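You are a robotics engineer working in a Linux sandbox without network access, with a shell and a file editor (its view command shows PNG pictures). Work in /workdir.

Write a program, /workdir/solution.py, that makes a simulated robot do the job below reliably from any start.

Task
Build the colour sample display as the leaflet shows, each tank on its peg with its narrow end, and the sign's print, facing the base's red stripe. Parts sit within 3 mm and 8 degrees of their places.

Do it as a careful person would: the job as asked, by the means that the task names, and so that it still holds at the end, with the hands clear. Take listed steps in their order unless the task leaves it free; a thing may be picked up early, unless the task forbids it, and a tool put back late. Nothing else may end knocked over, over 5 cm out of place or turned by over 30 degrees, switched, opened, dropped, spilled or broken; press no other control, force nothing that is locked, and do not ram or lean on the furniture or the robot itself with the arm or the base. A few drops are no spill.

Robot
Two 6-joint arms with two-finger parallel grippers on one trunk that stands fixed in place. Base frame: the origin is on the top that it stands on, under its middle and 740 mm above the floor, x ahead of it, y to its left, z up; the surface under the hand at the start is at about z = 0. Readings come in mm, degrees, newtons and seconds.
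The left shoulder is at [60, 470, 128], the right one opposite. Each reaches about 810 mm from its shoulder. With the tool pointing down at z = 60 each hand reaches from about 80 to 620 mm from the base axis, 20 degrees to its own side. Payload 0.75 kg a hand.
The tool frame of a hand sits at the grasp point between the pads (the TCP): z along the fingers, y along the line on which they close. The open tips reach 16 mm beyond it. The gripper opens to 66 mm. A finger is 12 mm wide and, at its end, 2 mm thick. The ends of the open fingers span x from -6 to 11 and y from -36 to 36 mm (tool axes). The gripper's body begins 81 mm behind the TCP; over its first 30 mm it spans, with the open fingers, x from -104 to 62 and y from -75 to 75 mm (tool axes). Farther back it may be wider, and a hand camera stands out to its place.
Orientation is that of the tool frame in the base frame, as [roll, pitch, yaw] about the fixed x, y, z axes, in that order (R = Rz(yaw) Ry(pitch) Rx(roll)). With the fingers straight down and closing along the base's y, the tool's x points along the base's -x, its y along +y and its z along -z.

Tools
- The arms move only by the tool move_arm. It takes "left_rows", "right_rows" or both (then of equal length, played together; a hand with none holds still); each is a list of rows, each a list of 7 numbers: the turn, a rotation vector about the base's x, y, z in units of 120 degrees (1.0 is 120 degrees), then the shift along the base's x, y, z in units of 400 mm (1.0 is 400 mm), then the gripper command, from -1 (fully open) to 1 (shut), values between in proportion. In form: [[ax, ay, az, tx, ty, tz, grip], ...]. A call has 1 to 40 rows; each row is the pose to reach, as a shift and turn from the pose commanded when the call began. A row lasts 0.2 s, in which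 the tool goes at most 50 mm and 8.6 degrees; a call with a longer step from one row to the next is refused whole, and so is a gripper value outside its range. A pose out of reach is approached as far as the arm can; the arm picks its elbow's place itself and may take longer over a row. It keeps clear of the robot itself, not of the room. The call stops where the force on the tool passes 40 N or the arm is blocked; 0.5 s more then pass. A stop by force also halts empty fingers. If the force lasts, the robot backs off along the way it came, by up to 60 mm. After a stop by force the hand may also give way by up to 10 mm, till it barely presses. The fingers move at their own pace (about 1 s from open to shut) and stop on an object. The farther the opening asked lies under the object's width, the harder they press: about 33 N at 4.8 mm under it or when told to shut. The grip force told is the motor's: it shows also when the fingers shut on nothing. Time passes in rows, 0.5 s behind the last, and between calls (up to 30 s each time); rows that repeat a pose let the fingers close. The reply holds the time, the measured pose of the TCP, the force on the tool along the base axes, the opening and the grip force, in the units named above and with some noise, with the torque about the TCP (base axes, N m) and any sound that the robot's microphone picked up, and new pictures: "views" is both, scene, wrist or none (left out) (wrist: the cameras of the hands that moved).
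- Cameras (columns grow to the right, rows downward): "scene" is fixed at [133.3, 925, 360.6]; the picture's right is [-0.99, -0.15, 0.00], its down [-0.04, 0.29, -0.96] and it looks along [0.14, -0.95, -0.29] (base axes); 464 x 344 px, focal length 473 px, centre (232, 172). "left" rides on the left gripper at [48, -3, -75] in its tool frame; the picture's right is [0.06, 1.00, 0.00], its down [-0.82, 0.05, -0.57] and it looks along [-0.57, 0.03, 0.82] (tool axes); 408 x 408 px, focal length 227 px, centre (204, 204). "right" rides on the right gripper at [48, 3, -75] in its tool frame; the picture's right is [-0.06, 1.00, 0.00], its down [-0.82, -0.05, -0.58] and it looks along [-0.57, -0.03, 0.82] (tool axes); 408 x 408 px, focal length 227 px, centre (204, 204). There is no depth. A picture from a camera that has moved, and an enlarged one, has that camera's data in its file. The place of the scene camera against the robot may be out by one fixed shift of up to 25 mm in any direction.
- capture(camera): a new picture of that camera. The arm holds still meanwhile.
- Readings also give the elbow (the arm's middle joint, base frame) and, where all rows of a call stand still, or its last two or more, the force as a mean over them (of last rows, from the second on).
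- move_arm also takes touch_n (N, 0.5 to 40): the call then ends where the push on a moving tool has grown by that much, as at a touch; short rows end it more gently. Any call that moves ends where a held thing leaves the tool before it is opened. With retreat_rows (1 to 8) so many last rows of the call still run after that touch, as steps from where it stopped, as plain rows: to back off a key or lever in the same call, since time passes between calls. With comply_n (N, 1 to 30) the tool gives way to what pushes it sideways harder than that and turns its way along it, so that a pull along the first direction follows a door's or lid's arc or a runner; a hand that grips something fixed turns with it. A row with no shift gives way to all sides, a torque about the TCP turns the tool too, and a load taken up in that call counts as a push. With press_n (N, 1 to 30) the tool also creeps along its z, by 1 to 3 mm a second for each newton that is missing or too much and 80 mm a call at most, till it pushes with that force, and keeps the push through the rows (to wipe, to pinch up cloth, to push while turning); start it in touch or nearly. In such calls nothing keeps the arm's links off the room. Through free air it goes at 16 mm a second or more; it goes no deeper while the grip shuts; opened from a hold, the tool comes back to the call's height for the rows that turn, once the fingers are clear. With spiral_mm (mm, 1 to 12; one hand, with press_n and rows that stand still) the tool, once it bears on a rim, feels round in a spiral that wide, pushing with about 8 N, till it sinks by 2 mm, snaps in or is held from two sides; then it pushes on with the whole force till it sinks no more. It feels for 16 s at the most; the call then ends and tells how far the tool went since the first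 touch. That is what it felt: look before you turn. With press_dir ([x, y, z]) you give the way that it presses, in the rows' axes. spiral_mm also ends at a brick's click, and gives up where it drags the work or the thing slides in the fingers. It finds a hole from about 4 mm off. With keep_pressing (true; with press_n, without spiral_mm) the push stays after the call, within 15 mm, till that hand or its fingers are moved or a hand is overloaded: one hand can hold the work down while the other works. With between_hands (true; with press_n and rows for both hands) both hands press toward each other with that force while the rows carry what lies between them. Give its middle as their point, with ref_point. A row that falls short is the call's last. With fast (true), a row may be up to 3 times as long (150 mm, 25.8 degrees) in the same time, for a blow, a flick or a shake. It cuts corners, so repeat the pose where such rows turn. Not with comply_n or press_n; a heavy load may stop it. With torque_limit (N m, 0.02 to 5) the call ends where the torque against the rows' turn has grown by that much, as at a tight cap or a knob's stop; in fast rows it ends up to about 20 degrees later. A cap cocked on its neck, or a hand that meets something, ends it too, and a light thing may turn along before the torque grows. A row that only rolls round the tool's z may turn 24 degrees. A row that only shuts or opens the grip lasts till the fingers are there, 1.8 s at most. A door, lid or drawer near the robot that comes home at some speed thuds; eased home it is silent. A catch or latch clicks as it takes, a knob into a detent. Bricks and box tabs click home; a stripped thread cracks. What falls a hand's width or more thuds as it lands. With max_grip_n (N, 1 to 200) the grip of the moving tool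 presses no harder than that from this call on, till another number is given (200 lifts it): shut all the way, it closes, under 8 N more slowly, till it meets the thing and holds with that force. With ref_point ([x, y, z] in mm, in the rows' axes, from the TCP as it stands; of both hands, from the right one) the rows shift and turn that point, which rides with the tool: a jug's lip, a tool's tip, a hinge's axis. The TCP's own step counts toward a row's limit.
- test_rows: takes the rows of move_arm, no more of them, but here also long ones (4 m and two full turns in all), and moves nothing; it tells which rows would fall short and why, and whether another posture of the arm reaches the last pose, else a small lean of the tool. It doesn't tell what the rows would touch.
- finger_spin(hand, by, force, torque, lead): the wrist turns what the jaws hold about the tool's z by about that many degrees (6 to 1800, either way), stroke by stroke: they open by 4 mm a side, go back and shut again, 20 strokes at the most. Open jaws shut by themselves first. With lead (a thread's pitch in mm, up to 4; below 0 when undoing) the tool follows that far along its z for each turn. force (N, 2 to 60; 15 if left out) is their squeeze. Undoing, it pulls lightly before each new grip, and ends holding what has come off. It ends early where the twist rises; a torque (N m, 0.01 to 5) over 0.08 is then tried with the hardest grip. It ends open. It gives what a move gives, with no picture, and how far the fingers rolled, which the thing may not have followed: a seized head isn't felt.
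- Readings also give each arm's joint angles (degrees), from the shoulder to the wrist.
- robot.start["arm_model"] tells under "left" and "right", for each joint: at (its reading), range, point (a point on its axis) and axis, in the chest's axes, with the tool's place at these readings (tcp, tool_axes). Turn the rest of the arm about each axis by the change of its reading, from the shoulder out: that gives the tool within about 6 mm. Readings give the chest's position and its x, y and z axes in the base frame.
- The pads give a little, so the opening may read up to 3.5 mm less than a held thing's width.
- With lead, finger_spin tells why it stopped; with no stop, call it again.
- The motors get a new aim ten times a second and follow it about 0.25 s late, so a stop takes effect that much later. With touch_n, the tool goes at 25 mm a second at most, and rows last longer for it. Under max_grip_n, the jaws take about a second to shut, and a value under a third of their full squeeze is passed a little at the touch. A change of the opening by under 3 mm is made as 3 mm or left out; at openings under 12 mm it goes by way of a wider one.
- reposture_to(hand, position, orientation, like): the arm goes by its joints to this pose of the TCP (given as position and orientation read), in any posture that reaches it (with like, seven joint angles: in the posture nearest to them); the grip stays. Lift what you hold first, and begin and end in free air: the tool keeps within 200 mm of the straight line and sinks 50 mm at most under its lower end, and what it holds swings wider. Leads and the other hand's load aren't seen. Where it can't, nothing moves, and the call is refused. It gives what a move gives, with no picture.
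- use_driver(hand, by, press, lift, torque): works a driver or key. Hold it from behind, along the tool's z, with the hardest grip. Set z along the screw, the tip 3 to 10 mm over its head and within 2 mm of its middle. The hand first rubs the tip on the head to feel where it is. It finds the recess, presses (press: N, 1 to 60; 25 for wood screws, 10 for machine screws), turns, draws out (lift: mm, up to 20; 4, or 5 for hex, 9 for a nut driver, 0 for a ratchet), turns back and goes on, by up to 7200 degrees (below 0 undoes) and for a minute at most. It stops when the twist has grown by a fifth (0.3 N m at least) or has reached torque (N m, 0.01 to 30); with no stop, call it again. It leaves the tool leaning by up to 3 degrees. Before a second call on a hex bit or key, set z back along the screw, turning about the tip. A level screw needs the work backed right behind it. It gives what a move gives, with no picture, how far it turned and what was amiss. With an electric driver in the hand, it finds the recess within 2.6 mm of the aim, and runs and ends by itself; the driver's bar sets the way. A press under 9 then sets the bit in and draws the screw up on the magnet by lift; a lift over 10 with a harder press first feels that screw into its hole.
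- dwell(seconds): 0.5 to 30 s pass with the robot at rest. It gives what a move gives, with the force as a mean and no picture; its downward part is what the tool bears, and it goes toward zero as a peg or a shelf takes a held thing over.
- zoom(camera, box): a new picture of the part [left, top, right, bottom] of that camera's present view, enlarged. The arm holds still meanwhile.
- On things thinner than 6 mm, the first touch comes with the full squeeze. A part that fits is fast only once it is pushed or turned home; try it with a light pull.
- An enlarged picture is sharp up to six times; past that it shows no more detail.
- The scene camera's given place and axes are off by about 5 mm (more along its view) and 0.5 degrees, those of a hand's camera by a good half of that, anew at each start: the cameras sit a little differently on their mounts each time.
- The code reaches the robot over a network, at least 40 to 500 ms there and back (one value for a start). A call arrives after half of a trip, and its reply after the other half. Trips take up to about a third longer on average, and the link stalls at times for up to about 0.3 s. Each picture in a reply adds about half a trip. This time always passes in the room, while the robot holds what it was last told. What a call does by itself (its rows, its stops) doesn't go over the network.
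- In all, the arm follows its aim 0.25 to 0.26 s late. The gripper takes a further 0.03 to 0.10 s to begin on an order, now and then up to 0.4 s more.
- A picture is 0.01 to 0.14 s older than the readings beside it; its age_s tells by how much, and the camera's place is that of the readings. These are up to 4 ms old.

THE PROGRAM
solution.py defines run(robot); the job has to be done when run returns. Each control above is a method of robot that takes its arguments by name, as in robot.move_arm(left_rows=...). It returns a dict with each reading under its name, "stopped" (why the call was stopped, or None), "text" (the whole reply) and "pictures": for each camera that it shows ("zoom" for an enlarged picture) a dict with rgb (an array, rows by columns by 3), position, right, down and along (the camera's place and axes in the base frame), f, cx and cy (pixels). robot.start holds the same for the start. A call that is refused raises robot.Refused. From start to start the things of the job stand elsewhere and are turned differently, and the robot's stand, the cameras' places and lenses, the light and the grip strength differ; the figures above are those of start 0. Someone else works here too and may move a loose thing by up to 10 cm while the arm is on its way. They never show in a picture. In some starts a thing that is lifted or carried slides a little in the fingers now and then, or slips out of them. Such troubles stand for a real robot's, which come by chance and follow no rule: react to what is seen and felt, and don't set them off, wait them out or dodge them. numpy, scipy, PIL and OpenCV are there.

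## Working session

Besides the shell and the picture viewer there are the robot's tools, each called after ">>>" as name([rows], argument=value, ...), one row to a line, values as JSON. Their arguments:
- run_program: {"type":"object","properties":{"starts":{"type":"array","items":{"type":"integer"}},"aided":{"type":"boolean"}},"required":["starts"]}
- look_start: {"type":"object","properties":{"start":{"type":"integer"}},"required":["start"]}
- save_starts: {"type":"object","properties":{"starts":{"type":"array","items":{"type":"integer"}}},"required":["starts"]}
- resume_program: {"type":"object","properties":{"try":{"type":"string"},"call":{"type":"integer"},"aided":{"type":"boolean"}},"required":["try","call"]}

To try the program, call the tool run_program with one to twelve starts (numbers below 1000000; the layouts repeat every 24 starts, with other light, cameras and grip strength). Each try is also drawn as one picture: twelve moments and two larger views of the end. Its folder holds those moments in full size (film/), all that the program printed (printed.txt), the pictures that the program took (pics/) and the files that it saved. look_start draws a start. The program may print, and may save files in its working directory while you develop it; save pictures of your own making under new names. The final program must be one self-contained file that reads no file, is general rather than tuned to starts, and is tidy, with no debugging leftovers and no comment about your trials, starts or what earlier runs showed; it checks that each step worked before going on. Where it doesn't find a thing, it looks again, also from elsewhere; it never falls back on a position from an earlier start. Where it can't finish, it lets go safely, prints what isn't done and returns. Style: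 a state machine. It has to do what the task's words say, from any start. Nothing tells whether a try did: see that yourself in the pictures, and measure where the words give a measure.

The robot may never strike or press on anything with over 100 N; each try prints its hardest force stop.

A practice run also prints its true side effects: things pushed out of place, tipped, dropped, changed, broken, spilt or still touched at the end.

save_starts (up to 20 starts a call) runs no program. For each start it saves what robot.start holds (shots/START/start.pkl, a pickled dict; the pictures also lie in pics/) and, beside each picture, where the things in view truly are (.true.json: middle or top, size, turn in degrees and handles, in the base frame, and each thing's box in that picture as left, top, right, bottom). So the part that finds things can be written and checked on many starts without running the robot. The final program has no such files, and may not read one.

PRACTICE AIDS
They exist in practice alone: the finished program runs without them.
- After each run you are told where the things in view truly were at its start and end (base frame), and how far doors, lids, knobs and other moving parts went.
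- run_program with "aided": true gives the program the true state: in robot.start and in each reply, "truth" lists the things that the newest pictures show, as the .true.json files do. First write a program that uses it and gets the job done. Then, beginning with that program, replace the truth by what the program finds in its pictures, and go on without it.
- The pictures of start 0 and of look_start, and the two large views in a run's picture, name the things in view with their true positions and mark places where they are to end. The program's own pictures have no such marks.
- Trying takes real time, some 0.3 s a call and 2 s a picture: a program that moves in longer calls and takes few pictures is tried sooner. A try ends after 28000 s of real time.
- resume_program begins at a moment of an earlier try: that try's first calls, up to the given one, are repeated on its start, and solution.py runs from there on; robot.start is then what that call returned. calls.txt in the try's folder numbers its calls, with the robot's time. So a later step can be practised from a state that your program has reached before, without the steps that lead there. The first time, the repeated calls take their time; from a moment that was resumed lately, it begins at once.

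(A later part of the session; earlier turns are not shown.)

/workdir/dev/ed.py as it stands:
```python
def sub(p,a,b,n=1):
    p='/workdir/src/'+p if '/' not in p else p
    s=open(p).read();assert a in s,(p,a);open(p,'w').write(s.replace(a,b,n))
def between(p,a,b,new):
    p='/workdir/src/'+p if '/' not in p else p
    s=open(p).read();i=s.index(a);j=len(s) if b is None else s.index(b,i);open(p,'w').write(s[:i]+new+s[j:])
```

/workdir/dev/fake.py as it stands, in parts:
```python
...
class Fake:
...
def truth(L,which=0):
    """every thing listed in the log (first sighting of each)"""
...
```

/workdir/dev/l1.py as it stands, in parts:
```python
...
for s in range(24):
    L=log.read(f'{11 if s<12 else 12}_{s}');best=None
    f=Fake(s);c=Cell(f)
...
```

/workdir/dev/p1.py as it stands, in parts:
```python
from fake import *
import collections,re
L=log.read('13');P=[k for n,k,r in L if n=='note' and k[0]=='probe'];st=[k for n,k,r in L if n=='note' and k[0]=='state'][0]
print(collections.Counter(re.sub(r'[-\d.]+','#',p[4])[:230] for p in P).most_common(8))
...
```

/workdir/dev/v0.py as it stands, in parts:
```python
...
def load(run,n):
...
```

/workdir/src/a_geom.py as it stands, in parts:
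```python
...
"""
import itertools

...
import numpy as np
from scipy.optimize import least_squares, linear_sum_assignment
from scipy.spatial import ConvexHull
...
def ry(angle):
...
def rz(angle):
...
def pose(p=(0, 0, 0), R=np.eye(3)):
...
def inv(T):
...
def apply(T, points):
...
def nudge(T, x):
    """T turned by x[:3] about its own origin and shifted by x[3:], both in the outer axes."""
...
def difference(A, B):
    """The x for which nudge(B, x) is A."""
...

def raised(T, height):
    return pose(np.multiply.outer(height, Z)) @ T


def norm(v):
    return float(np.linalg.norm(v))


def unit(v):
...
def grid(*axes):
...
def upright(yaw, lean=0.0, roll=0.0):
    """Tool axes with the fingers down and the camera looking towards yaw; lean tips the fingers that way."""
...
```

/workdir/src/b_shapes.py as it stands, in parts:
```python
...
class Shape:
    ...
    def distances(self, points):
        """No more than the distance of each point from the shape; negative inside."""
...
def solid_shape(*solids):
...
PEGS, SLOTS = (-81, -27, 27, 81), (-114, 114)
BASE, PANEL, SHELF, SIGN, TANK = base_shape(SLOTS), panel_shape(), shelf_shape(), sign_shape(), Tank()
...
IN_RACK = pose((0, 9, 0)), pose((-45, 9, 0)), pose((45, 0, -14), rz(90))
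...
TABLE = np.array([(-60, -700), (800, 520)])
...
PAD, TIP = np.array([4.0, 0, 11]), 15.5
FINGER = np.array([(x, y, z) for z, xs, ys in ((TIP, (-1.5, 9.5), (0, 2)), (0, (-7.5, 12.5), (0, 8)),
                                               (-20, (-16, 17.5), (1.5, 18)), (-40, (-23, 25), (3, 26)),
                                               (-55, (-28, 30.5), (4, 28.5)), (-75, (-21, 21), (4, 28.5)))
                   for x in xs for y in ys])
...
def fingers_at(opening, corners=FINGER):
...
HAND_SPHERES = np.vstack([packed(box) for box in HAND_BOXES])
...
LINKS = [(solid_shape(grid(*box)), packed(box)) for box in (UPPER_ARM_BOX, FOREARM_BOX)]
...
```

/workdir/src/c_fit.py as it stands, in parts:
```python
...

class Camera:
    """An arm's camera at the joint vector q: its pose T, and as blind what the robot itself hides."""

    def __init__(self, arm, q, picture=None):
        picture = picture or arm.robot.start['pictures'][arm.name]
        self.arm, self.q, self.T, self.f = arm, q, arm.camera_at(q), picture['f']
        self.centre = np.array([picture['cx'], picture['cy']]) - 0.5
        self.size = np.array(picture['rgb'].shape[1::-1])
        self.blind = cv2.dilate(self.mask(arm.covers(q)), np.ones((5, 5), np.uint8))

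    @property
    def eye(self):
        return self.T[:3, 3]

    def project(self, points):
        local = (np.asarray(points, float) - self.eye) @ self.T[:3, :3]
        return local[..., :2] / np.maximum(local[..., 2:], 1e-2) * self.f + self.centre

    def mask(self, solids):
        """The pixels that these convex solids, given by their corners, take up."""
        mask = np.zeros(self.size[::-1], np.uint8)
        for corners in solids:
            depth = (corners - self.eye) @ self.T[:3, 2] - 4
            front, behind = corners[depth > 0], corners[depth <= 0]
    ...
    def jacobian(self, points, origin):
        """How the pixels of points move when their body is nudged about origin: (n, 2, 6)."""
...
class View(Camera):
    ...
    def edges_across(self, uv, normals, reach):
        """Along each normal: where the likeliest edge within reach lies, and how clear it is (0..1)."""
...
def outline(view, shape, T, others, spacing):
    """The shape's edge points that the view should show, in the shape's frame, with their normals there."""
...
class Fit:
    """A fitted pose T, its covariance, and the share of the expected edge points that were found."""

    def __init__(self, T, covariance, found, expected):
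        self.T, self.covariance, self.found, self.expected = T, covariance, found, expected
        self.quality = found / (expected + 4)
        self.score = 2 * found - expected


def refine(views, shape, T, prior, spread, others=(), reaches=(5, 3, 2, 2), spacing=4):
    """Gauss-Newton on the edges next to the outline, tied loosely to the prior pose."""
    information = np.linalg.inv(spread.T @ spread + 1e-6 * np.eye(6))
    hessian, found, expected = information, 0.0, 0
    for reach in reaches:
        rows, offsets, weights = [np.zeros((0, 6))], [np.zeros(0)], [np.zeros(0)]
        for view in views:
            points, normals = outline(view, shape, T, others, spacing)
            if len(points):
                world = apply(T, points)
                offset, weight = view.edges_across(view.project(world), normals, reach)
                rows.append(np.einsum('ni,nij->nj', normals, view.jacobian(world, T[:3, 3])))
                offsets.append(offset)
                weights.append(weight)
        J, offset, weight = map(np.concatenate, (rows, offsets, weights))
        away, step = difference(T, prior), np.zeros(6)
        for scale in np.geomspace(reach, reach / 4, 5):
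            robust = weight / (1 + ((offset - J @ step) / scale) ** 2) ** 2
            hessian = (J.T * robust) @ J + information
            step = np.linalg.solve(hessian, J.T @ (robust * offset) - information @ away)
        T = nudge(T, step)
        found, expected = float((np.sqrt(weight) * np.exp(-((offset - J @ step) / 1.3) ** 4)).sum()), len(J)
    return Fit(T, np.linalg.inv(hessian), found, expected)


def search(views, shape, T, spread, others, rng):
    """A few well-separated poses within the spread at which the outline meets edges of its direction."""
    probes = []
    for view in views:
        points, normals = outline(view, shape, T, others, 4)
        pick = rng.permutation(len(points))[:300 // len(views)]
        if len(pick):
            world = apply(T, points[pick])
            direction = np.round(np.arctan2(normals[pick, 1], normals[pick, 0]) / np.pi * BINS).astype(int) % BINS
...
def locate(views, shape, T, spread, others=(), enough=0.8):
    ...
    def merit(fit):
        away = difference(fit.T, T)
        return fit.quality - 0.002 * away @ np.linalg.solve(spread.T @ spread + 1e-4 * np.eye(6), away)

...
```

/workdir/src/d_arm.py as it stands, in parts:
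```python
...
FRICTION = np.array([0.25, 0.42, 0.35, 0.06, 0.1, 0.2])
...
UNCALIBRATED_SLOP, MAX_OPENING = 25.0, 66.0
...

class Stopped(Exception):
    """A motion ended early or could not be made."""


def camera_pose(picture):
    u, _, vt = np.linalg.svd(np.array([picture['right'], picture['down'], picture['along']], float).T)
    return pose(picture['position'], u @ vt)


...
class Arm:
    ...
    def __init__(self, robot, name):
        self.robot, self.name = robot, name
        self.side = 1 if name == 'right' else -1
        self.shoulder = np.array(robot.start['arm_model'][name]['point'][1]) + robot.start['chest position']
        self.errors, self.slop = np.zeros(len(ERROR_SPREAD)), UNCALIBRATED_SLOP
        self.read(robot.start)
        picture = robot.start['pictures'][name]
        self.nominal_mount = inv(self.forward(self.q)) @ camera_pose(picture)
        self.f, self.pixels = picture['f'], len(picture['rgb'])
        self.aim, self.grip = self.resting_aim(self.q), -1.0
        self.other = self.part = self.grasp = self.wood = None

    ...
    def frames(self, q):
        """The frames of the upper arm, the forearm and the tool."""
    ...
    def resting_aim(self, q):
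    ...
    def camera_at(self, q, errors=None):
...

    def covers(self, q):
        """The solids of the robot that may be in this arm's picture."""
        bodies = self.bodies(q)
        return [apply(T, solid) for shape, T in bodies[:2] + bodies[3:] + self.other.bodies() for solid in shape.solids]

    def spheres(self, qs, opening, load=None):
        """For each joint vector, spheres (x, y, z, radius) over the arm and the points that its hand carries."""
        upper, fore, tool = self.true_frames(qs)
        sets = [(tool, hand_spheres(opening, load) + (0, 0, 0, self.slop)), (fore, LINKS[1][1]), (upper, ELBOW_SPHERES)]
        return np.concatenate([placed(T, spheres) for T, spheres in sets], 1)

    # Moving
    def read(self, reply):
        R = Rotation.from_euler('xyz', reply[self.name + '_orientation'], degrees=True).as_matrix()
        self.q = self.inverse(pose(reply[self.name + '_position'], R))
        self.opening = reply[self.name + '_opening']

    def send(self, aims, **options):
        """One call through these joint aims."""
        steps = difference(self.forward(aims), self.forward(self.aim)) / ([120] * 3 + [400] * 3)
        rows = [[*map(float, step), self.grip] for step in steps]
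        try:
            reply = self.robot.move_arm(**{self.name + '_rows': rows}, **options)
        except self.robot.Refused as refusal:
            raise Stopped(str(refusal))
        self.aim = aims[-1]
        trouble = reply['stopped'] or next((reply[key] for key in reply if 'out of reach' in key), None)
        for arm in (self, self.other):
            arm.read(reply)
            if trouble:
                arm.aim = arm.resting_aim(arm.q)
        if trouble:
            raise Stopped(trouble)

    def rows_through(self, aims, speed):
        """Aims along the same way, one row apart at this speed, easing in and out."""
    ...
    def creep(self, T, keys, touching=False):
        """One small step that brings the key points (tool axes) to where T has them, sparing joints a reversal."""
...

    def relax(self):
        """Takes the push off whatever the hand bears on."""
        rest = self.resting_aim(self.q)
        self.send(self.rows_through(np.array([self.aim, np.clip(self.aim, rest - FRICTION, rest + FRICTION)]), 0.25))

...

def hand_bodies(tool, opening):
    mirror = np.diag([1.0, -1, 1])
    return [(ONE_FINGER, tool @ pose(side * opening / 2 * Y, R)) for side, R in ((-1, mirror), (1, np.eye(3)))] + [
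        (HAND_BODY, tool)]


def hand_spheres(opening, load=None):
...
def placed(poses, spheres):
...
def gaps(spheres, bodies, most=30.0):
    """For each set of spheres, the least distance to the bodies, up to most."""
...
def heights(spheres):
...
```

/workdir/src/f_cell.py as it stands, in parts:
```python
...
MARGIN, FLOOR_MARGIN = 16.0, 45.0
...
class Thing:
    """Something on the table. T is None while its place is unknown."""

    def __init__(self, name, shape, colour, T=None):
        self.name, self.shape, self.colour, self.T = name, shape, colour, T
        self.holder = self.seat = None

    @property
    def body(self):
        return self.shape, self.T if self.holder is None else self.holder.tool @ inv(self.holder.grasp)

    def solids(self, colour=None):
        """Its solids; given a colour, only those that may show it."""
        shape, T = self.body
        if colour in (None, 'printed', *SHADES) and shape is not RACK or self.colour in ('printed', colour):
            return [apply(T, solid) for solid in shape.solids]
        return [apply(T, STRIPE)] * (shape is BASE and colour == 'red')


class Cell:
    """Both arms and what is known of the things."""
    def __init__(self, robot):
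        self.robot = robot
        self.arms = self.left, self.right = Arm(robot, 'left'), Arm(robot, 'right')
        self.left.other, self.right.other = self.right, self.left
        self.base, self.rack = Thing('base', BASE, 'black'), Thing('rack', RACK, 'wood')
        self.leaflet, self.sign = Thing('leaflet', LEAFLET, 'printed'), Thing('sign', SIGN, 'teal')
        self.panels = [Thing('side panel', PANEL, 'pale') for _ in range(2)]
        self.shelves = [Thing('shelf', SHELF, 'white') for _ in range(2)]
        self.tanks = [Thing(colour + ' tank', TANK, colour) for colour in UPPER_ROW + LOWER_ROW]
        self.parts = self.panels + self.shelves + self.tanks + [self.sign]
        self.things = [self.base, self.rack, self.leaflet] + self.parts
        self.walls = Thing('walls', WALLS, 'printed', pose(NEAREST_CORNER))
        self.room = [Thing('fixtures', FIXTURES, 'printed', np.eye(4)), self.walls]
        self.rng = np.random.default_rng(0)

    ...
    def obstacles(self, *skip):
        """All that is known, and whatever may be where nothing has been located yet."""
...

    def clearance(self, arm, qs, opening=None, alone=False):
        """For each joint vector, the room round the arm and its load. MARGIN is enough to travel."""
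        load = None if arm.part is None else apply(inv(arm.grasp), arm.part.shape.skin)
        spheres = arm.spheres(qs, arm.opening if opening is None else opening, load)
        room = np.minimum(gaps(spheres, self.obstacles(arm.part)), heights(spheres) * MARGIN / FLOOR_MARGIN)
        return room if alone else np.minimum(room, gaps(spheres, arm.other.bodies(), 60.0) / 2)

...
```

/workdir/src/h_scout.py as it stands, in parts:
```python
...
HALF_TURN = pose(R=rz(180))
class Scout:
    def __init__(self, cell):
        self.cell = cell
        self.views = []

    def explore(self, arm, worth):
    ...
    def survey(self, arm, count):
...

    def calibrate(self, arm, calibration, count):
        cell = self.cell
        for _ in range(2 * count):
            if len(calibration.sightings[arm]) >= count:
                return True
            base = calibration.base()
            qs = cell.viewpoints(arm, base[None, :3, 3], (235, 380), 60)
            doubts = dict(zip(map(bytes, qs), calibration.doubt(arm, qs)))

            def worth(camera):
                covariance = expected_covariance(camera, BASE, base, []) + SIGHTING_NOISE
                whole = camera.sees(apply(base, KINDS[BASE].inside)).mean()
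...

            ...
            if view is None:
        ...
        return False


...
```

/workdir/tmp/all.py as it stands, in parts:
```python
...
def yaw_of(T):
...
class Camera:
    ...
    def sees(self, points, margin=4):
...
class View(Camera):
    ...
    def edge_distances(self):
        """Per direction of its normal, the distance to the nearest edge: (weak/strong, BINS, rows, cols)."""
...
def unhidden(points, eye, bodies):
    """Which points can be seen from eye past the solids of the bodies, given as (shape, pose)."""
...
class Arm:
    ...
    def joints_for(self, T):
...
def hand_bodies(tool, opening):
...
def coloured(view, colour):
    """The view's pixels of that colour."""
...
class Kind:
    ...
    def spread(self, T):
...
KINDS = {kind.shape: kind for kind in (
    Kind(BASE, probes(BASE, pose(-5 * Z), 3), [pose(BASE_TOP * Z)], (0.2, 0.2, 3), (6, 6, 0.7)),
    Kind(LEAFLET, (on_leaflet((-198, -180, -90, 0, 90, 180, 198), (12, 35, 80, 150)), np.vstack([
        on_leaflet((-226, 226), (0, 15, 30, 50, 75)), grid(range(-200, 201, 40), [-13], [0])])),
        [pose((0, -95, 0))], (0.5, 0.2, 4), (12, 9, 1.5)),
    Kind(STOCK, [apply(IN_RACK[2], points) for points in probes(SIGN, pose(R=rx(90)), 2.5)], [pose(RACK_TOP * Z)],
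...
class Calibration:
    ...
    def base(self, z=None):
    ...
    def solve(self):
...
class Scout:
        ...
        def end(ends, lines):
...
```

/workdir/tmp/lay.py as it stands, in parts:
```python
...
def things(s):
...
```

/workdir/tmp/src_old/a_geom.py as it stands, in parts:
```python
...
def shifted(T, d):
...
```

```bash
cd /workdir && cat > dev/e1.py <<'E'
from ed import *
# ---- fit: cameras can be brought up to date; joint fit of part and support
between('c_fit.py','class Camera:','    @property\n    def eye','''class Camera:
    """An arm's camera at the joint vector q: its pose T, and as blind what the robot itself hides."""

    def __init__(self, arm, q, picture=None):
        picture = picture or arm.robot.start['pictures'][arm.name]
        self.arm, self.q, self.f = arm, q, picture['f']
        self.stance = arm.opening, arm.other.q, arm.other.opening
        self.centre = np.array([picture['cx'], picture['cy']]) - 0.5
        self.size = np.array(picture['rgb'].shape[1::-1])
        self.follow_calibration()

    def follow_calibration(self):
        self.T = self.arm.camera_at(self.q)
        self.blind = cv2.dilate(self.mask(self.arm.covers(self.q, *self.stance)), np.ones((5, 5), np.uint8))

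''')
between('c_fit.py','def refine(','def search(','''def edge_misses(view, shape, T, others, reach, origin):
    """For each point of the outline: how a nudge about origin moves it, how far off its edge lies, and how clearly."""
    points, normals = outline(view, shape, T, others, 4)
    if not len(points):
        return np.zeros((0, 6)), np.zeros(0), np.zeros(0)
    world = apply(T, points)
    return (np.einsum('ni,nij->nj', normals, view.jacobian(world, origin)),
            *view.edges_across(view.project(world), normals, reach))


def robust_step(misses, information, away, reach):
    """One Gauss-Newton step that disregards stray edges, its Hessian, and how well each point then agrees."""
    J, offset, weight = map(np.concatenate, zip(*misses))
    step = np.zeros(len(away))
    for scale in np.geomspace(reach, reach / 4, 5):
        robust = weight / (1 + ((offset - J @ step) / scale) ** 2) ** 2
        hessian = (J.T * robust) @ J + information
        step = np.linalg.solve(hessian, J.T @ (robust * offset) - information @ away)
    return step, hessian, np.sqrt(weight) * np.exp(-((offset - J @ step) / 1.3) ** 4)


def information_of(spread):
    return np.linalg.inv(spread.T @ spread + 1e-6 * np.eye(6))


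def refine(views, shape, T, prior, spread, others=(), reaches=(5, 3, 2, 2)):
    """Draws the outline onto the edges next to it, tied loosely to the prior pose."""
    for reach in reaches:
        misses = [edge_misses(view, shape, T, others, reach, T[:3, 3]) for view in views]
        step, hessian, agreement = robust_step(misses, information_of(spread), difference(T, prior), reach)
        T = nudge(T, step)
    return Fit(T, np.linalg.inv(hessian), agreement)


def relate(views, shape, T, prior, spread, support, others, slack):
    """Refines the shape's pose against a support (shape, pose); each camera's pose may give by the slack."""
    informations = [information_of(spread)] + [information_of(slack)] * len(views)
    for reach in (2, 2):
        misses, anchors = [], []
        for k, view in enumerate(views):
            J, *seen = edge_misses(view, shape, T, [support, *others], reach, T[:3, 3])
            misses.append((np.kron(np.eye(len(informations))[[0, k + 1]].sum(0), J), *seen))
            J, *seen = edge_misses(view, *support, [(shape, T), *others], reach, T[:3, 3])
            anchors.append((np.kron(np.eye(len(informations))[k + 1], J), *seen))
        away = [difference(T, prior)] + [difference(view.arm.camera_at(view.q) @ inv(view.T) @ T, T) for view in views]
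        step, hessian, agreement = robust_step(misses + anchors, block_diag(*informations), np.ravel(away), reach)
        for view, shift in zip(views, step[6:].reshape(-1, 6)):
            view.T = T @ inv(nudge(T, shift)) @ view.T
        T = nudge(T, step[:6])
    return Fit(T, np.linalg.inv(hessian)[:6, :6], agreement[:sum(len(J) for J, _, _ in misses)])


''')
between('c_fit.py','    def __init__(self, T, covariance, found','def edge_misses','''    def __init__(self, T, covariance, agreement):
        self.T, self.covariance, self.found = T, covariance, float(agreement.sum())
        self.quality = self.found / (len(agreement) + 4)
        self.score = 2 * self.found - len(agreement)


''')
sub('c_fit.py','away @ np.linalg.solve(spread.T @ spread + 1e-4 * np.eye(6), away)','away @ information_of(spread) @ away')
sub('a_geom.py','from scipy.optimize import least_squares, linear_sum_assignment','from scipy.linalg import block_diag\nfrom scipy.optimize import least_squares')
between('a_geom.py','def raised(','def norm(','''def shifted(T, shift):
    return pose(shift) @ T


''')
# ---- arm
between('d_arm.py','class Stopped','def camera_pose','''class Setback(Exception):
    """A step could not be made or did not work."""


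''')
s=open('/workdir/src/d_arm.py').read().replace('raise Stopped','raise Setback');open('/workdir/src/d_arm.py','w').write(s)
between('d_arm.py','    def covers(self','    def spheres','''    def covers(self, q, opening, other_q, other_opening):
        """The solids of the robot that may be in this arm's picture."""
        bodies = self.bodies(q, opening)
        return [apply(T, solid) for shape, T in bodies[:2] + bodies[3:] + self.other.bodies(other_q, other_opening)
                for solid in shape.solids]

''')
sub('d_arm.py','''    # Moving
''','''    def own_gaps(self, qs, opening, load=None):
        """For each joint vector, the room between the hand with its load and the upper arm."""
        upper, _, tool = self.frames(qs)
        return gaps(placed(inv(upper) @ tool, hand_spheres(opening, load)), [(LINKS[0][0], np.eye(4))])

    # Moving
''')
between('d_arm.py','    def relax(self','def hand_bodies','''    def misses(self, T, keys, up):
        """How far the key points are aside from where T has them, as vectors, and how far above."""
        errors = apply(self.tool, keys) - apply(T, keys)
        return errors - np.outer(errors @ up, up), (errors @ up).mean()

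    def settle(self, T, keys, up, tolerance):
        """Creeps down onto T, against the direction up. Returns how far off the key points end."""
        for steps_left in range(12, -1, -1):
            aside, above = self.misses(T, keys, up)
            aside = np.linalg.norm(aside, axis=1).max()
            if not steps_left or aside < tolerance * (1 + 0.4 * (steps_left < 5)) and -2 < above < 1.2:
                return max(aside, abs(above))
            height = max(above - max(2, 0.5 * above), 0 if aside < 1.5 * tolerance else 1.5)
            self.creep(shifted(T, height * up), keys)

    def press(self, T, keys):
        """Creeps down to T until something stops the hand, giving way to what guides it from the side."""
        first, stalls = self.misses(T, keys, Z)[1], 0
        for _ in range(24):
            aside, above = self.misses(T, keys, Z)
            if above < -1.5 or stalls == (2 if above < 2 else 4):
                break
            inside = first - above > 5
            given = inside * aside.mean(0) / max(norm(aside.mean(0)), 1)
            self.creep(shifted(T, given + max(above - (4 if inside else 2.2), -2.5) * Z), keys, touching=True)
            stalls = stalls + 1 if above - self.misses(T, keys, Z)[1] < 0.5 else 0

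    def relax(self):
        """Takes the push off whatever the hand bears on."""
        rest = self.resting_aim(self.q)
        self.send(self.rows_through(np.array([self.aim, np.clip(self.aim, rest - FRICTION, rest + FRICTION)]), 0.25))

    def set_opening(self, opening):
        grip = float(np.clip(1 - 2 * opening / MAX_OPENING, -1, 1))
        if grip != self.grip:
            self.grip = grip
            self.send(self.aim[None])

    def grips(self, width):
        """Whether the shut fingers have something of that width between them."""
        return self.grip == 1 and abs(self.opening + 1 - width) < min(0.47 * width, 3.5)


''')
sub('d_arm.py','self.other = self.part = self.grasp = self.wood = None','self.other = self.wood = self.part = self.grasp = self.width = self.way_out = None')
sub('f_cell.py','''        spheres = arm.spheres(qs, arm.opening if opening is None else opening, load)
        room = np.minimum(gaps(spheres, self.obstacles(arm.part)), heights(spheres) * MARGIN / FLOOR_MARGIN)
''','''        spheres = arm.spheres(qs, arm.opening, load)
        room = np.minimum(gaps(spheres, self.obstacles(arm.part)), heights(spheres) * MARGIN / FLOOR_MARGIN)
        room = np.minimum(room, arm.own_gaps(qs, arm.opening, load))
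''')
sub('f_cell.py','def clearance(self, arm, qs, opening=None, alone=False)','def clearance(self, arm, qs, alone=False)')
E
cd dev && python3 e1.py && cd .. && python3 - <<'E'
import sys;sys.path[:0]=['dev']
from fake import *
import lay,glob
out={}
for s in range(24):
    T=lay.things(s)+[t for r in (f'{11 if s<12 else 12}_{s}',) for t in truth(log.read(r))]
    if s+24<40: T+=lay.things(s+24)
    u=[]
    for t in T:
        if not any(x['name']==t['name'] and norm(np.subtract(x['centre'],t['centre']))<12 for x in u): u.append(t)
    out[s]=u
    cnt=lambda n:sum(n in t['name'] for t in u)
    print(s,[cnt(n) for n in('base','panel','pegged','tank','sign','rack','leaflet','rest')],end=' ; ')
pickle.dump(out,open('tmp/layouts.pkl','wb'));print([t for t in out[0] if 'pegged' in t['name']],[t for t in out[0] if 'panel' in t['name']][0])
E
```

```text
0 [1, 2, 2, 8, 1, 1, 0, 2] ; 1 [1, 2, 2, 8, 1, 1, 1, 2] ; 2 [1, 2, 2, 8, 1, 1, 0, 2] ; 3 [1, 2, 2, 8, 1, 1, 0, 2] ; 4 [1, 2, 2, 8, 1, 1, 0, 2] ; 5 [1, 2, 2, 8, 1, 1, 1, 2] ; 6 [1, 2, 2, 8, 1, 1, 0, 2] ; 7 [1, 2, 2, 8, 1, 0, 0, 2] ; 8 [1, 2, 2, 8, 1, 1, 0, 2] ; 9 [1, 2, 2, 8, 1, 1, 1, 2] ; 10 [1, 2, 2, 8, 1, 1, 1, 1] ; 11 [1, 2, 2, 8, 1, 1, 1, 2] ; 12 [1, 2, 2, 8, 1, 1, 1, 2] ; 13 [1, 2, 2, 8, 1, 1, 1, 2] ; 14 [1, 2, 2, 8, 1, 1, 1, 2] ; 15 [1, 2, 2, 8, 1, 1, 0, 2] ; 16 [1, 2, 2, 8, 1, 1, 0, 2] ; 17 [1, 2, 2, 8, 1, 1, 1, 2] ; 18 [1, 2, 2, 8, 1, 1, 0, 2] ; 19 [1, 2, 2, 8, 1, 1, 0, 2] ; 20 [1, 2, 2, 8, 1, 1, 0, 2] ; 21 [1, 2, 2, 8, 1, 1, 1, 1] ; 22 [1, 2, 2, 8, 1, 1, 1, 1] ; 23 [1, 2, 2, 8, 1, 1, 0, 2] ; [{'name': 'pegged shelf', 'centre': [261.0, 238.0, 20.0], 'size': [254.0, 56.0, 14.0], 'yaw': 4.0, 'tilt': 6, 'foot_top_z': [0.0, 40.0]}, {'name': 'pegged shelf', 'centre': [279.0, -164.0, 23.0], 'size': [254.0, 56.0, 14.0], 'yaw':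 9.0, 'tilt': 0, 'foot_top_z': [16.0, 31.0], 'box': [317, 0, 383, 159]}] {'name': 'stepped side panel', 'centre': [333.0, 395.0, 64.0], 'size': [6.0, 146.0, 117.0], 'yaw': -98.0, 'tilt': 0, 'foot_top_z': [5.0, 122.0]}
```

```bash
cd /workdir && cat > src/i_plan.py <<'E'


# ----------------------------------------------------------------------------------------------
# Planning: which hand holds a part how, and whether it has to change hands on the way to its place
# ----------------------------------------------------------------------------------------------
HOVER = 60.0
HANDOVER_COST, RELAY_COST = 7.0, 9.0


class Holds:
    """Ways to hold a shape where it has this width: the tool's poses in its frame, the least awkward first."""

    def __init__(self, width, poses, costs):
        order = np.argsort(costs)[:np.isfinite(costs).sum()]
        self.width, self.poses, self.costs = width, np.array(poses)[order], np.array(costs)[order]


def opening_for(width):
    return min(width + 15, MAX_OPENING)


def off_the_table(tools, width):
    """The tool poses, raised a little where the finger tips would be under the table's top."""
    tips = apply(tools, np.vstack(fingers_at(opening_for(width), FINGER[:4])))
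    return shifted(tools, np.multiply.outer(np.clip(-0.7 - tips[..., 2].min(-1), 0, 3.5), Z))


def upward(T):
    """The way in which a part at T is lifted."""
    return unit(T[:3, :3] @ np.round(T[2, :3] / abs(T[2, :3]).max() * 0.51))


def pinches(shape, width, axes, points, leans):
    """Holds at these points from above any of the axes, closing along their y and leaning about it."""
    poses, costs = [], []
    for frame, point, yaw, lean in itertools.product(axes, np.array(points, float), (0, 180), leans):
        R = upright(yaw, lean)
        dip = ((FINGER[:4] - PAD) @ R[2]).min() + TIP - PAD[2]
        poses.append(pose(point - frame @ (R @ PAD + dip * Z), frame @ R))
        costs.append(((lean + 8) / 35) ** 2 + ((point - shape.middle) @ frame[:, 0] / 45) ** 2)
    free = gaps(placed(np.array(poses), HAND_SPHERES), [(shape, np.eye(4))]) > 5
    return Holds(width, poses, np.where(free, costs, np.inf))


class Fitting:
    """How a shape is put in: its holds (the first for that), how deep it goes, and the points that have to meet."""

    def __init__(self, holds, depth, keys, aside=0.0):
        self.holds, self.depth, self.keys, self.aside = holds, depth, np.array(keys, float), aside

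    def approach(self, height):
        """The shift from the place at this height on the way in, in the base's axes."""
        return pose((0, -self.aside * np.clip((height - self.depth - 4) / 12, 0, 1), height))


FITTINGS = {
    PANEL: Fitting([pinches(PANEL, 6, [rz(90)], [(0, 2, 51), (0, 32, 51), (0, 60, 56), (0, -28, 15), (0, -58, 15)],
                            (-75, -60, -45, -30, -15, 0, 15, 30, 45, 60, 75)),
                    pinches(PANEL, 30, [ry(s) @ rz(s) for s in (-90, 90)], [(0, -64, 15)], (-20, 0, 20))],
                   13, [(0, -41, -13), (0, 39, -13)]),
    SHELF: Fitting([pinches(SHELF, 56, [np.eye(3)], grid((-75, -50, -25, 0, 25, 50, 75), [0], [-4.5]),
                            (-45, -30, -15, 0, 15, 30, 45))], 8, [(-114, 0, -6), (114, 0, -6)], 7),
    SIGN: Fitting([pinches(SIGN, 3, [np.eye(3)], grid((-100, -70, -35, 0, 35, 70, 100), [0], [50]),
                           (-60, -45, -30, -15, 0, 15, 30, 45, 60))], 28, [(-114, 0, 0), (114, 0, 0)]),
    TANK: Fitting([pinches(TANK, 29.5, [rz(90)], [(0, 8, 7)], range(-50, 51, 10))], 8.4, [(0, -8, 0), (0, 8, 0)])}

Hold = collections.namedtuple('Hold', 'arm grasp width')
Plan = collections.namedtuple('Plan', 'cost hold goal taker relay', defaults=(None, False))


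class Planner:
    """A plan's goal is where the part goes with its hold: its place, a meeting with the taker, or a relay spot."""

    def __init__(self, cell, scout):
        self.cell, self.scout = cell, scout
        self.failed = []

    def usable(self, arm, part, T, holds):
        """The holds with which the arm can take or leave the part at T, with the cost of doing so added."""
        tools, up = off_the_table(T @ holds.poses, holds.width), upward(T)
        outward = 5 * unit((T[:3, 3] - arm.shoulder) * (1, 1, 0))
        room = np.min([arm.room(shifted(tools, outward + height * up)) for height in (0, HOVER)], 0)
        costs = np.full(len(tools), np.inf)
        near = np.flatnonzero((room > 0.3) & (tools[:, 2, 2] < -0.4))
        if len(near):
            stages = np.concatenate([shifted(tools[near], height * up) for height in (6, 22, 40, HOVER)])
            qs, opening = arm.joints_for(stages), opening_for(holds.width)
            spheres = arm.spheres(qs, opening)
            gap = np.min([gaps(spheres, self.cell.obstacles(part)), 3 * heights(spheres),
                          arm.own_gaps(qs, opening)], 0).reshape(4, -1).min(0)
            costs[near] = np.where(gap > 0.5, 12 / room[near] + 14 / np.maximum(gap, 0.5), np.inf)
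        for other, hold in self.failed:
            if other is part and hold.arm is arm and len(tools):
                costs += 3 * (abs(difference(holds.poses, hold.grasp)).max(1) < 12)
        return Holds(holds.width, holds.poses, holds.costs + costs)

    def plan(self, part):
        """The cheapest plan that gets the part to its place, or None."""
        cell, families = self.cell, FITTINGS[part.shape].holds
        places = [cell.base.T @ part.place @ turn for turn in (np.eye(4), HALF_TURN)[:1 + (part.shape is SHELF)]]
        if part.holder is None:
            sources = [(arm, self.usable(arm, part, part.T, holds)) for arm in cell.arms for holds in families]
        else:
            sources = [(part.holder, Holds(part.holder.width, [part.holder.grasp], [0]))]
        sources = [(arm, holds) for arm, holds in sources if len(holds.poses)]
        plans = []
        for (arm, holds), place in itertools.product(sources, places):
            both = self.usable(arm, part, place, holds)
            if len(both.poses) and holds.width == families[0].width:
                plans.append(Plan(both.costs[0], Hold(arm, both.poses[0], both.width), place))
        ends = [(arm, self.usable(arm, part, place, families[0])) for arm in cell.arms for place in places]
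        for ways, extra, fit in ((self.handovers, HANDOVER_COST, part.shape is not TANK),
                                 (self.relays, RELAY_COST, part.shape in (TANK, SHELF))):
            for source, end in itertools.product(sources, ends):
                least = source[1].costs[0] + end[1].costs.min(initial=np.inf) + extra
                if fit and least < min((plan.cost for plan in plans), default=np.inf) - 1:
                    plans += ways(part, *source, *end)
        return min(plans, key=lambda plan: plan.cost, default=None)

    def handovers(self, part, giver, gives, taker, takes):
        if giver is taker:
            return []
        ways = np.concatenate([takes.poses @ pose(-back * Z) for back in (0, HOVER / 2)])
        spheres = placed(ways, hand_spheres(opening_for(takes.width)))
        room = np.array([gaps(spheres, hand_bodies(grasp, opening_for(gives.width))).reshape(2, -1).min(0)
                         for grasp in gives.poses[:40]])
        costs = np.where(room > 9, gives.costs[:40, None] + takes.costs + 30 / np.maximum(room, 9), np.inf)
        for i, j in zip(*np.unravel_index(np.argsort(costs, axis=None)[:12], costs.shape)):
            give, take = Hold(giver, gives.poses[i], gives.width), Hold(taker, takes.poses[j], takes.width)
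            meeting = self.meeting(part, give, take) if np.isfinite(costs[i, j]) else None
            if meeting is not None:
                return [Plan(costs[i, j] + HANDOVER_COST - 1, give, meeting, take)]
        return []

    def meeting(self, part, give, take):
        """A pose of the part in free air at which both arms have it by their holds, or None."""
        cell, size = self.cell, 8000
        R = Rotation.from_quat(cell.rng.standard_normal((size, 4))).as_matrix()
        poses = pose(cell.rng.uniform((180, -220, 130), (480, 220, 360), (size, 3)) - R @ part.shape.middle, R)
        stages = ((give, 0), (take, 0), (give, HOVER), (take, HOVER))
        for hold, back in stages:
            poses = poses[hold.arm.room(poses @ hold.grasp @ pose(-back * Z)) > 10]
        poses = poses[np.argsort(sum((poses @ hold.grasp)[:, 2, 2] for hold in (give, take)) + poses[:, 2, 3] / 500)]
        obstacles = cell.obstacles(part)
        for T in poses[:40]:
            qs = [hold.arm.joints_for(T @ hold.grasp @ pose(-back * Z)) for hold, back in stages]
            spheres = [hold.arm.spheres(q[None], opening_for(hold.width), apply(inv(hold.grasp), part.shape.skin))
                       for (hold, _), q in zip(stages, qs)]
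            if (all(gaps(some, obstacles)[0] > MARGIN and heights(some)[0] > FLOOR_MARGIN for some in spheres[:2])
                    and all(gaps(hold.arm.spheres(q[None], MAX_OPENING), obstacles)[0] > MARGIN
                            for (hold, _), q in zip(stages[2:], qs[2:]))
                    and all(gaps(spheres[k], stages[1 - k][0].arm.bodies(qs[1 - k])[3:])[0] > MARGIN for k in (0, 1))):
                return T
        return None

    def spots(self, part, arms):
        """Poses at which the part can lie on the bare table, the handiest for these arms first."""
        cell, size, kind = self.cell, 1500, KINDS[part.shape]
        places = cell.rng.uniform((60, -500, 0), (640, 400, 0), (size, 3))
        reach = np.max([np.linalg.norm(places - arm.shoulder, axis=1) for arm in arms], 0)
        poses = pose(places, rz(cell.rng.uniform(-180, 180, size))) @ kind.rests[0]
        poses = poses[np.argsort(np.maximum(reach, 520) + cell.rng.uniform(0, 40, size))]
        poses = poses[self.scout.bare(apply(poses, np.vstack([kind.inside, kind.around]))).all(1)][:200]
        return poses[gaps(placed(poses, np.pad(part.shape.skin, ((0, 0), (0, 1)))), cell.obstacles(part)) > 18]

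    def relays(self, part, first, puts, second, takes):
        plans = []
        for T in self.spots(part, (first, second))[:50]:
            put = self.usable(first, part, T, puts)
            take = self.usable(second, part, T, takes) if len(put.poses) else put
            if len(take.poses):
                cost = put.costs[0] + take.costs[0] + RELAY_COST - 4
                plans.append(Plan(cost, Hold(first, put.poses[0], put.width), T, None, True))
                if len(plans) == 12:
                    break
        return plans
E
cat > dev/e1.py <<'E'
from ed import *
sub('a_geom.py','import itertools','import collections\nimport itertools')
sub('f_cell.py','''        self.holder = self.seat = None
''','''        self.holder = self.place = None
        self.seated = False
''')
sub('f_cell.py','''        self.things = [self.base''','''        places = ([(x, 9, 0) for x in SLOTS] + [(0, -36, 36), (0, 28, 74)]
                  + [(x, y, z) for y, z in ((28, 74), (-36, 36)) for x in PEGS] + [(0, 70, 76)])
        for part, place in zip(self.parts, places):
            part.place = pose(place)
        self.things = [self.base''')
sub('h_scout.py','''    def calibrate(self''','''    def bare(self, points):
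        """Which of these points are over plain wood, by the views of the survey."""
        shape = np.ptp(TABLE, axis=0) // 5
        if self.plain is None:
            cells = grid(*(np.arange(low, high, 5) + 2.5 for low, high in TABLE.T), [0])
            votes = np.zeros(len(cells))
            for view in self.views:
                seen = np.flatnonzero(view.sees(cells) & (unit(view.eye - cells)[:, 2] > 0.65))
                seen = seen[unhidden(cells[seen] + Z, view.eye, self.cell.bodies())]
                u, v = view.project(cells[seen]).round().astype(int).T
                votes[seen] += np.where(coloured(view, 'wood')[v, u] & (view.edge_distances()[1][:, v, u].min(0) > 8), 1, -2)
            self.plain = cv2.erode((votes > 0).reshape(shape).astype(np.uint8), np.ones((3, 3), np.uint8))
        i, j = np.moveaxis(np.clip((points[..., :2] - TABLE[0]) // 5, 0, shape - 1).astype(int), -1, 0)
        return self.plain[i, j] > 0

    def calibrate(self''')
sub('h_scout.py','''        self.views = []
''','''        self.views, self.plain = [], None
''')
E
cd dev && python3 e1.py && cd .. && cat > dev/q1.py <<'E'
"""plans every part of every layout from the true places"""
from fake import *
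LAY=pickle.load(open('tmp/layouts.pkl','rb'))
def setup(s):
    f=Fake(s);c=Cell(f);sc=Scout(c);T=LAY[s];g=lambda n:[t for t in T if n in t['name']]
    P=lambda t,z:pose((t['centre'][0],t['centre'][1],z),rz(t['yaw']))
    for a in c.arms: a.slop=0
    c.base.T=P(g('base')[0],20);c.sign.T=P(g('sign')[0],4);c.rack.T=c.sign.T@inv(IN_RACK[2])
    for p,R in zip(c.panels,IN_RACK): p.T=c.rack.T@R
    for p,t in zip(c.shelves,g('pegged')): p.T=P(t,max(6,t['centre'][2]-1.2))
    for p in c.tanks: t=g(p.colour+' sample')[0];p.T=P(t,0)
    c.leaflet.T=P(g('leaflet')[0],0)@pose((0,-95,0)) if g('leaflet') else pose((570,0,0),rz(-90))
    c.walls.T=pose((785,min(-585,min(p.T[1,3] for p in c.tanks)-85),0))
    rests=[(solid_shape(grid((-85,85),(-18,18),(0,16))),P(t,0)) for t in g('rest')]
    sc.bare=lambda pts:np.all([sh.distances(apply(inv(T),pts.reshape(-1,3)))>8 for sh,T in rests],0).reshape(pts.shape[:-1])
    return c,sc,Planner(c,sc)
if __name__=='__main__':
  for s in map(int,sys.argv[1:]):
    c,sc,pl=setup(s);out=[];t=time.time()
    for p in c.parts:
        plan=pl.plan(p)
        out.append('NONE' if plan is None else f"{plan.hold.arm.name[0]}{'H' if plan.taker else 'R' if plan.relay else ''}{plan.cost:.0f}")
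        p.T=c.base.T@p.place
    print(s,' '.join(out),f'{time.time()-t:.0f}s',flush=True)
E
(python3 dev/q1.py $(seq 0 11) > tmp/o1 2>&1 & python3 dev/q1.py $(seq 12 23) > tmp/o2 2>&1; wait; cat tmp/o1 tmp/o2)
```

```text
0 l2 l7 l2 r2 r6 r3 r3 r3 rR12 r3 r5 r4 lH12 11s
1 l2 l6 l2 r2 rR10 rR11 r3 r3 l8 rR10 r3 r3 l2 12s
2 l2 lH11 l2 r2 r3 r3 r3 r3 r3 r3 r3 r12 l3 9s
3 l3 l2 l3 r2 r3 r3 r4 r7 r3 r3 r3 r3 l2 9s
4 l2 lH11 l2 r2 r4 r3 rR11 r4 r4 r3 r3 r3 l2 16s
5 l3 l2 l2 r2 r4 r4 rR13 r4 r9 r6 r4 r3 lH12 14s
6 l2 l2 l2 r2 rR12 r5 r3 r3 r9 r4 NONE r4 l2 11s
7 l2 l5 l2 r2 l7 r6 r3 r3 rR11 NONE r3 rR13 l2 14s
8 l2 l2 l3 r2 rR12 r3 rR15 r3 rR26 rR14 rR13 r3 lH10 21s
9 l4 l2 l2 r2 r3 r14 rR11 r3 r4 r3 r3 r4 l4 12s
10 l2 lH12 l2 r3 rR10 rR11 r4 r3 r4 r3 r3 r3 l3 13s
11 lH13 l2 l2 r2 r3 r3 r3 r4 r7 r3 r3 r7 l5 10s
12 lH12 l2 l2 r2 r3 r3 r3 l6 r3 r3 NONE rR11 l2 14s
13 l2 l2 l2 rH11 r4 r4 rR10 r4 r3 r3 rR10 r7 l2 14s
14 l3 lH15 l2 rH11 rR12 r4 r4 r11 NONE r3 r5 r6 l2 12s
15 lH12 l2 l2 r2 r3 r3 r3 lR12 r3 NONE r9 rR11 l2 16s
16 l4 l2 l2 r2 r3 NONE r3 rR11 r3 r3 r3 r5 l2 14s
17 l2 lH11 l2 r2 rR10 NONE r3 r3 rR11 r3 r3 r3 l2 13s
18 l2 lH11 l2 r3 r12 NONE r3 rR13 r3 r3 r14 r3 l3 12s
19 l2 lH11 l3 r2 r3 r3 r3 r3 r5 r4 r3 rR10 l2 14s
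20 l3 l3 l3 r2 r3 r3 rR13 r4 r4 rR12 r3 r10 l3 14s
21 l4 l2 l3 r2 r4 r4 l6 l4 r5 rR10 rR10 rR11 l2 11s
22 l4 l2 l2 r6 r5 r4 l4 rR46 r3 rR13 r3 r6 l2 13s
23 l2 lH11 l3 r2 r3 r3 r3 r3 r4 r3 rR15 r3 l3 12s
```

```bash
cd /workdir && cat > dev/q2.py <<'E'
from q1 import *
for s in range(24):
    c,sc,pl=setup(s)
    for p in c.panels+c.shelves: p.T=c.base.T@p.place
    for p in c.tanks:
        H=FITTINGS[TANK].holds[0];u=[pl.usable(a,p,p.T,H).costs.min(initial=np.inf) for a in c.arms];e=[pl.usable(a,p,c.base.T@p.place,H).costs.min(initial=np.inf) for a in c.arms]
        if min(u)>7 or min(e)>7:
            d=p.T[:3,3]-c.right.shoulder;rel=(yaw_of(p.T)+90-np.degrees(np.arctan2(d[1],d[0]))+90)%180-90
            print(s,p.colour,p.T[:2,3],f'r {norm(d[:2]):.0f} rel {rel:.0f} pick',np.round(u,1),'seat',np.round(e,1),'wall',c.walls.T[1,3], 'dl',round(norm((p.T[:3,3]-c.left.shoulder)[:2])))
        p.T=c.base.T@p.place
E
python3 dev/q2.py
```

```text
2 green [ 495. -568.] r 446 rel 12 pick [inf 9.8] seat [inf  2.] wall -653.0 dl 1125
6 yellow [ 664. -272.] r 636 rel -33 pick [inf inf] seat [2.  2.6] wall -585.0 dl 957
7 orange [ 610. -207.] r 610 rel 76 pick [inf inf] seat [2.  2.3] wall -585.0 dl 872
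9 purple [ 618. -260.] r 596 rel -59 pick [inf 8.8] seat [2.1 2.2] wall -585.0 dl 919
12 yellow [ 672. -299.] r 635 rel 83 pick [inf inf] seat [2.1 2.3] wall -585.0 dl 983
14 red [ 216. -505.] r 160 rel -48 pick [inf inf] seat [2.1 2.2] wall -590.0 dl 987
15 orange [ 632. -227.] r 621 rel 18 pick [inf inf] seat [2.6 2. ] wall -609.0 dl 902
16 purple [ 696. -301.] r 658 rel 62 pick [inf inf] seat [2.2 2. ] wall -585.0 dl 999
17 purple [464. -30.] r 598 rel -25 pick [inf inf] seat [2.  2.7] wall -585.0 dl 643
18 purple [ 512. -105.] r 581 rel -81 pick [inf inf] seat [2.4 2.4] wall -589.0 dl 731
18 yellow [ 344. -504.] r 286 rel 7 pick [ inf 11.6] seat [2.8 2. ] wall -589.0 dl 1015
22 white [ 550. -213.] r 553 rel -68 pick [ inf 36.4] seat [2.1 2.9] wall -585.0 dl 841
```

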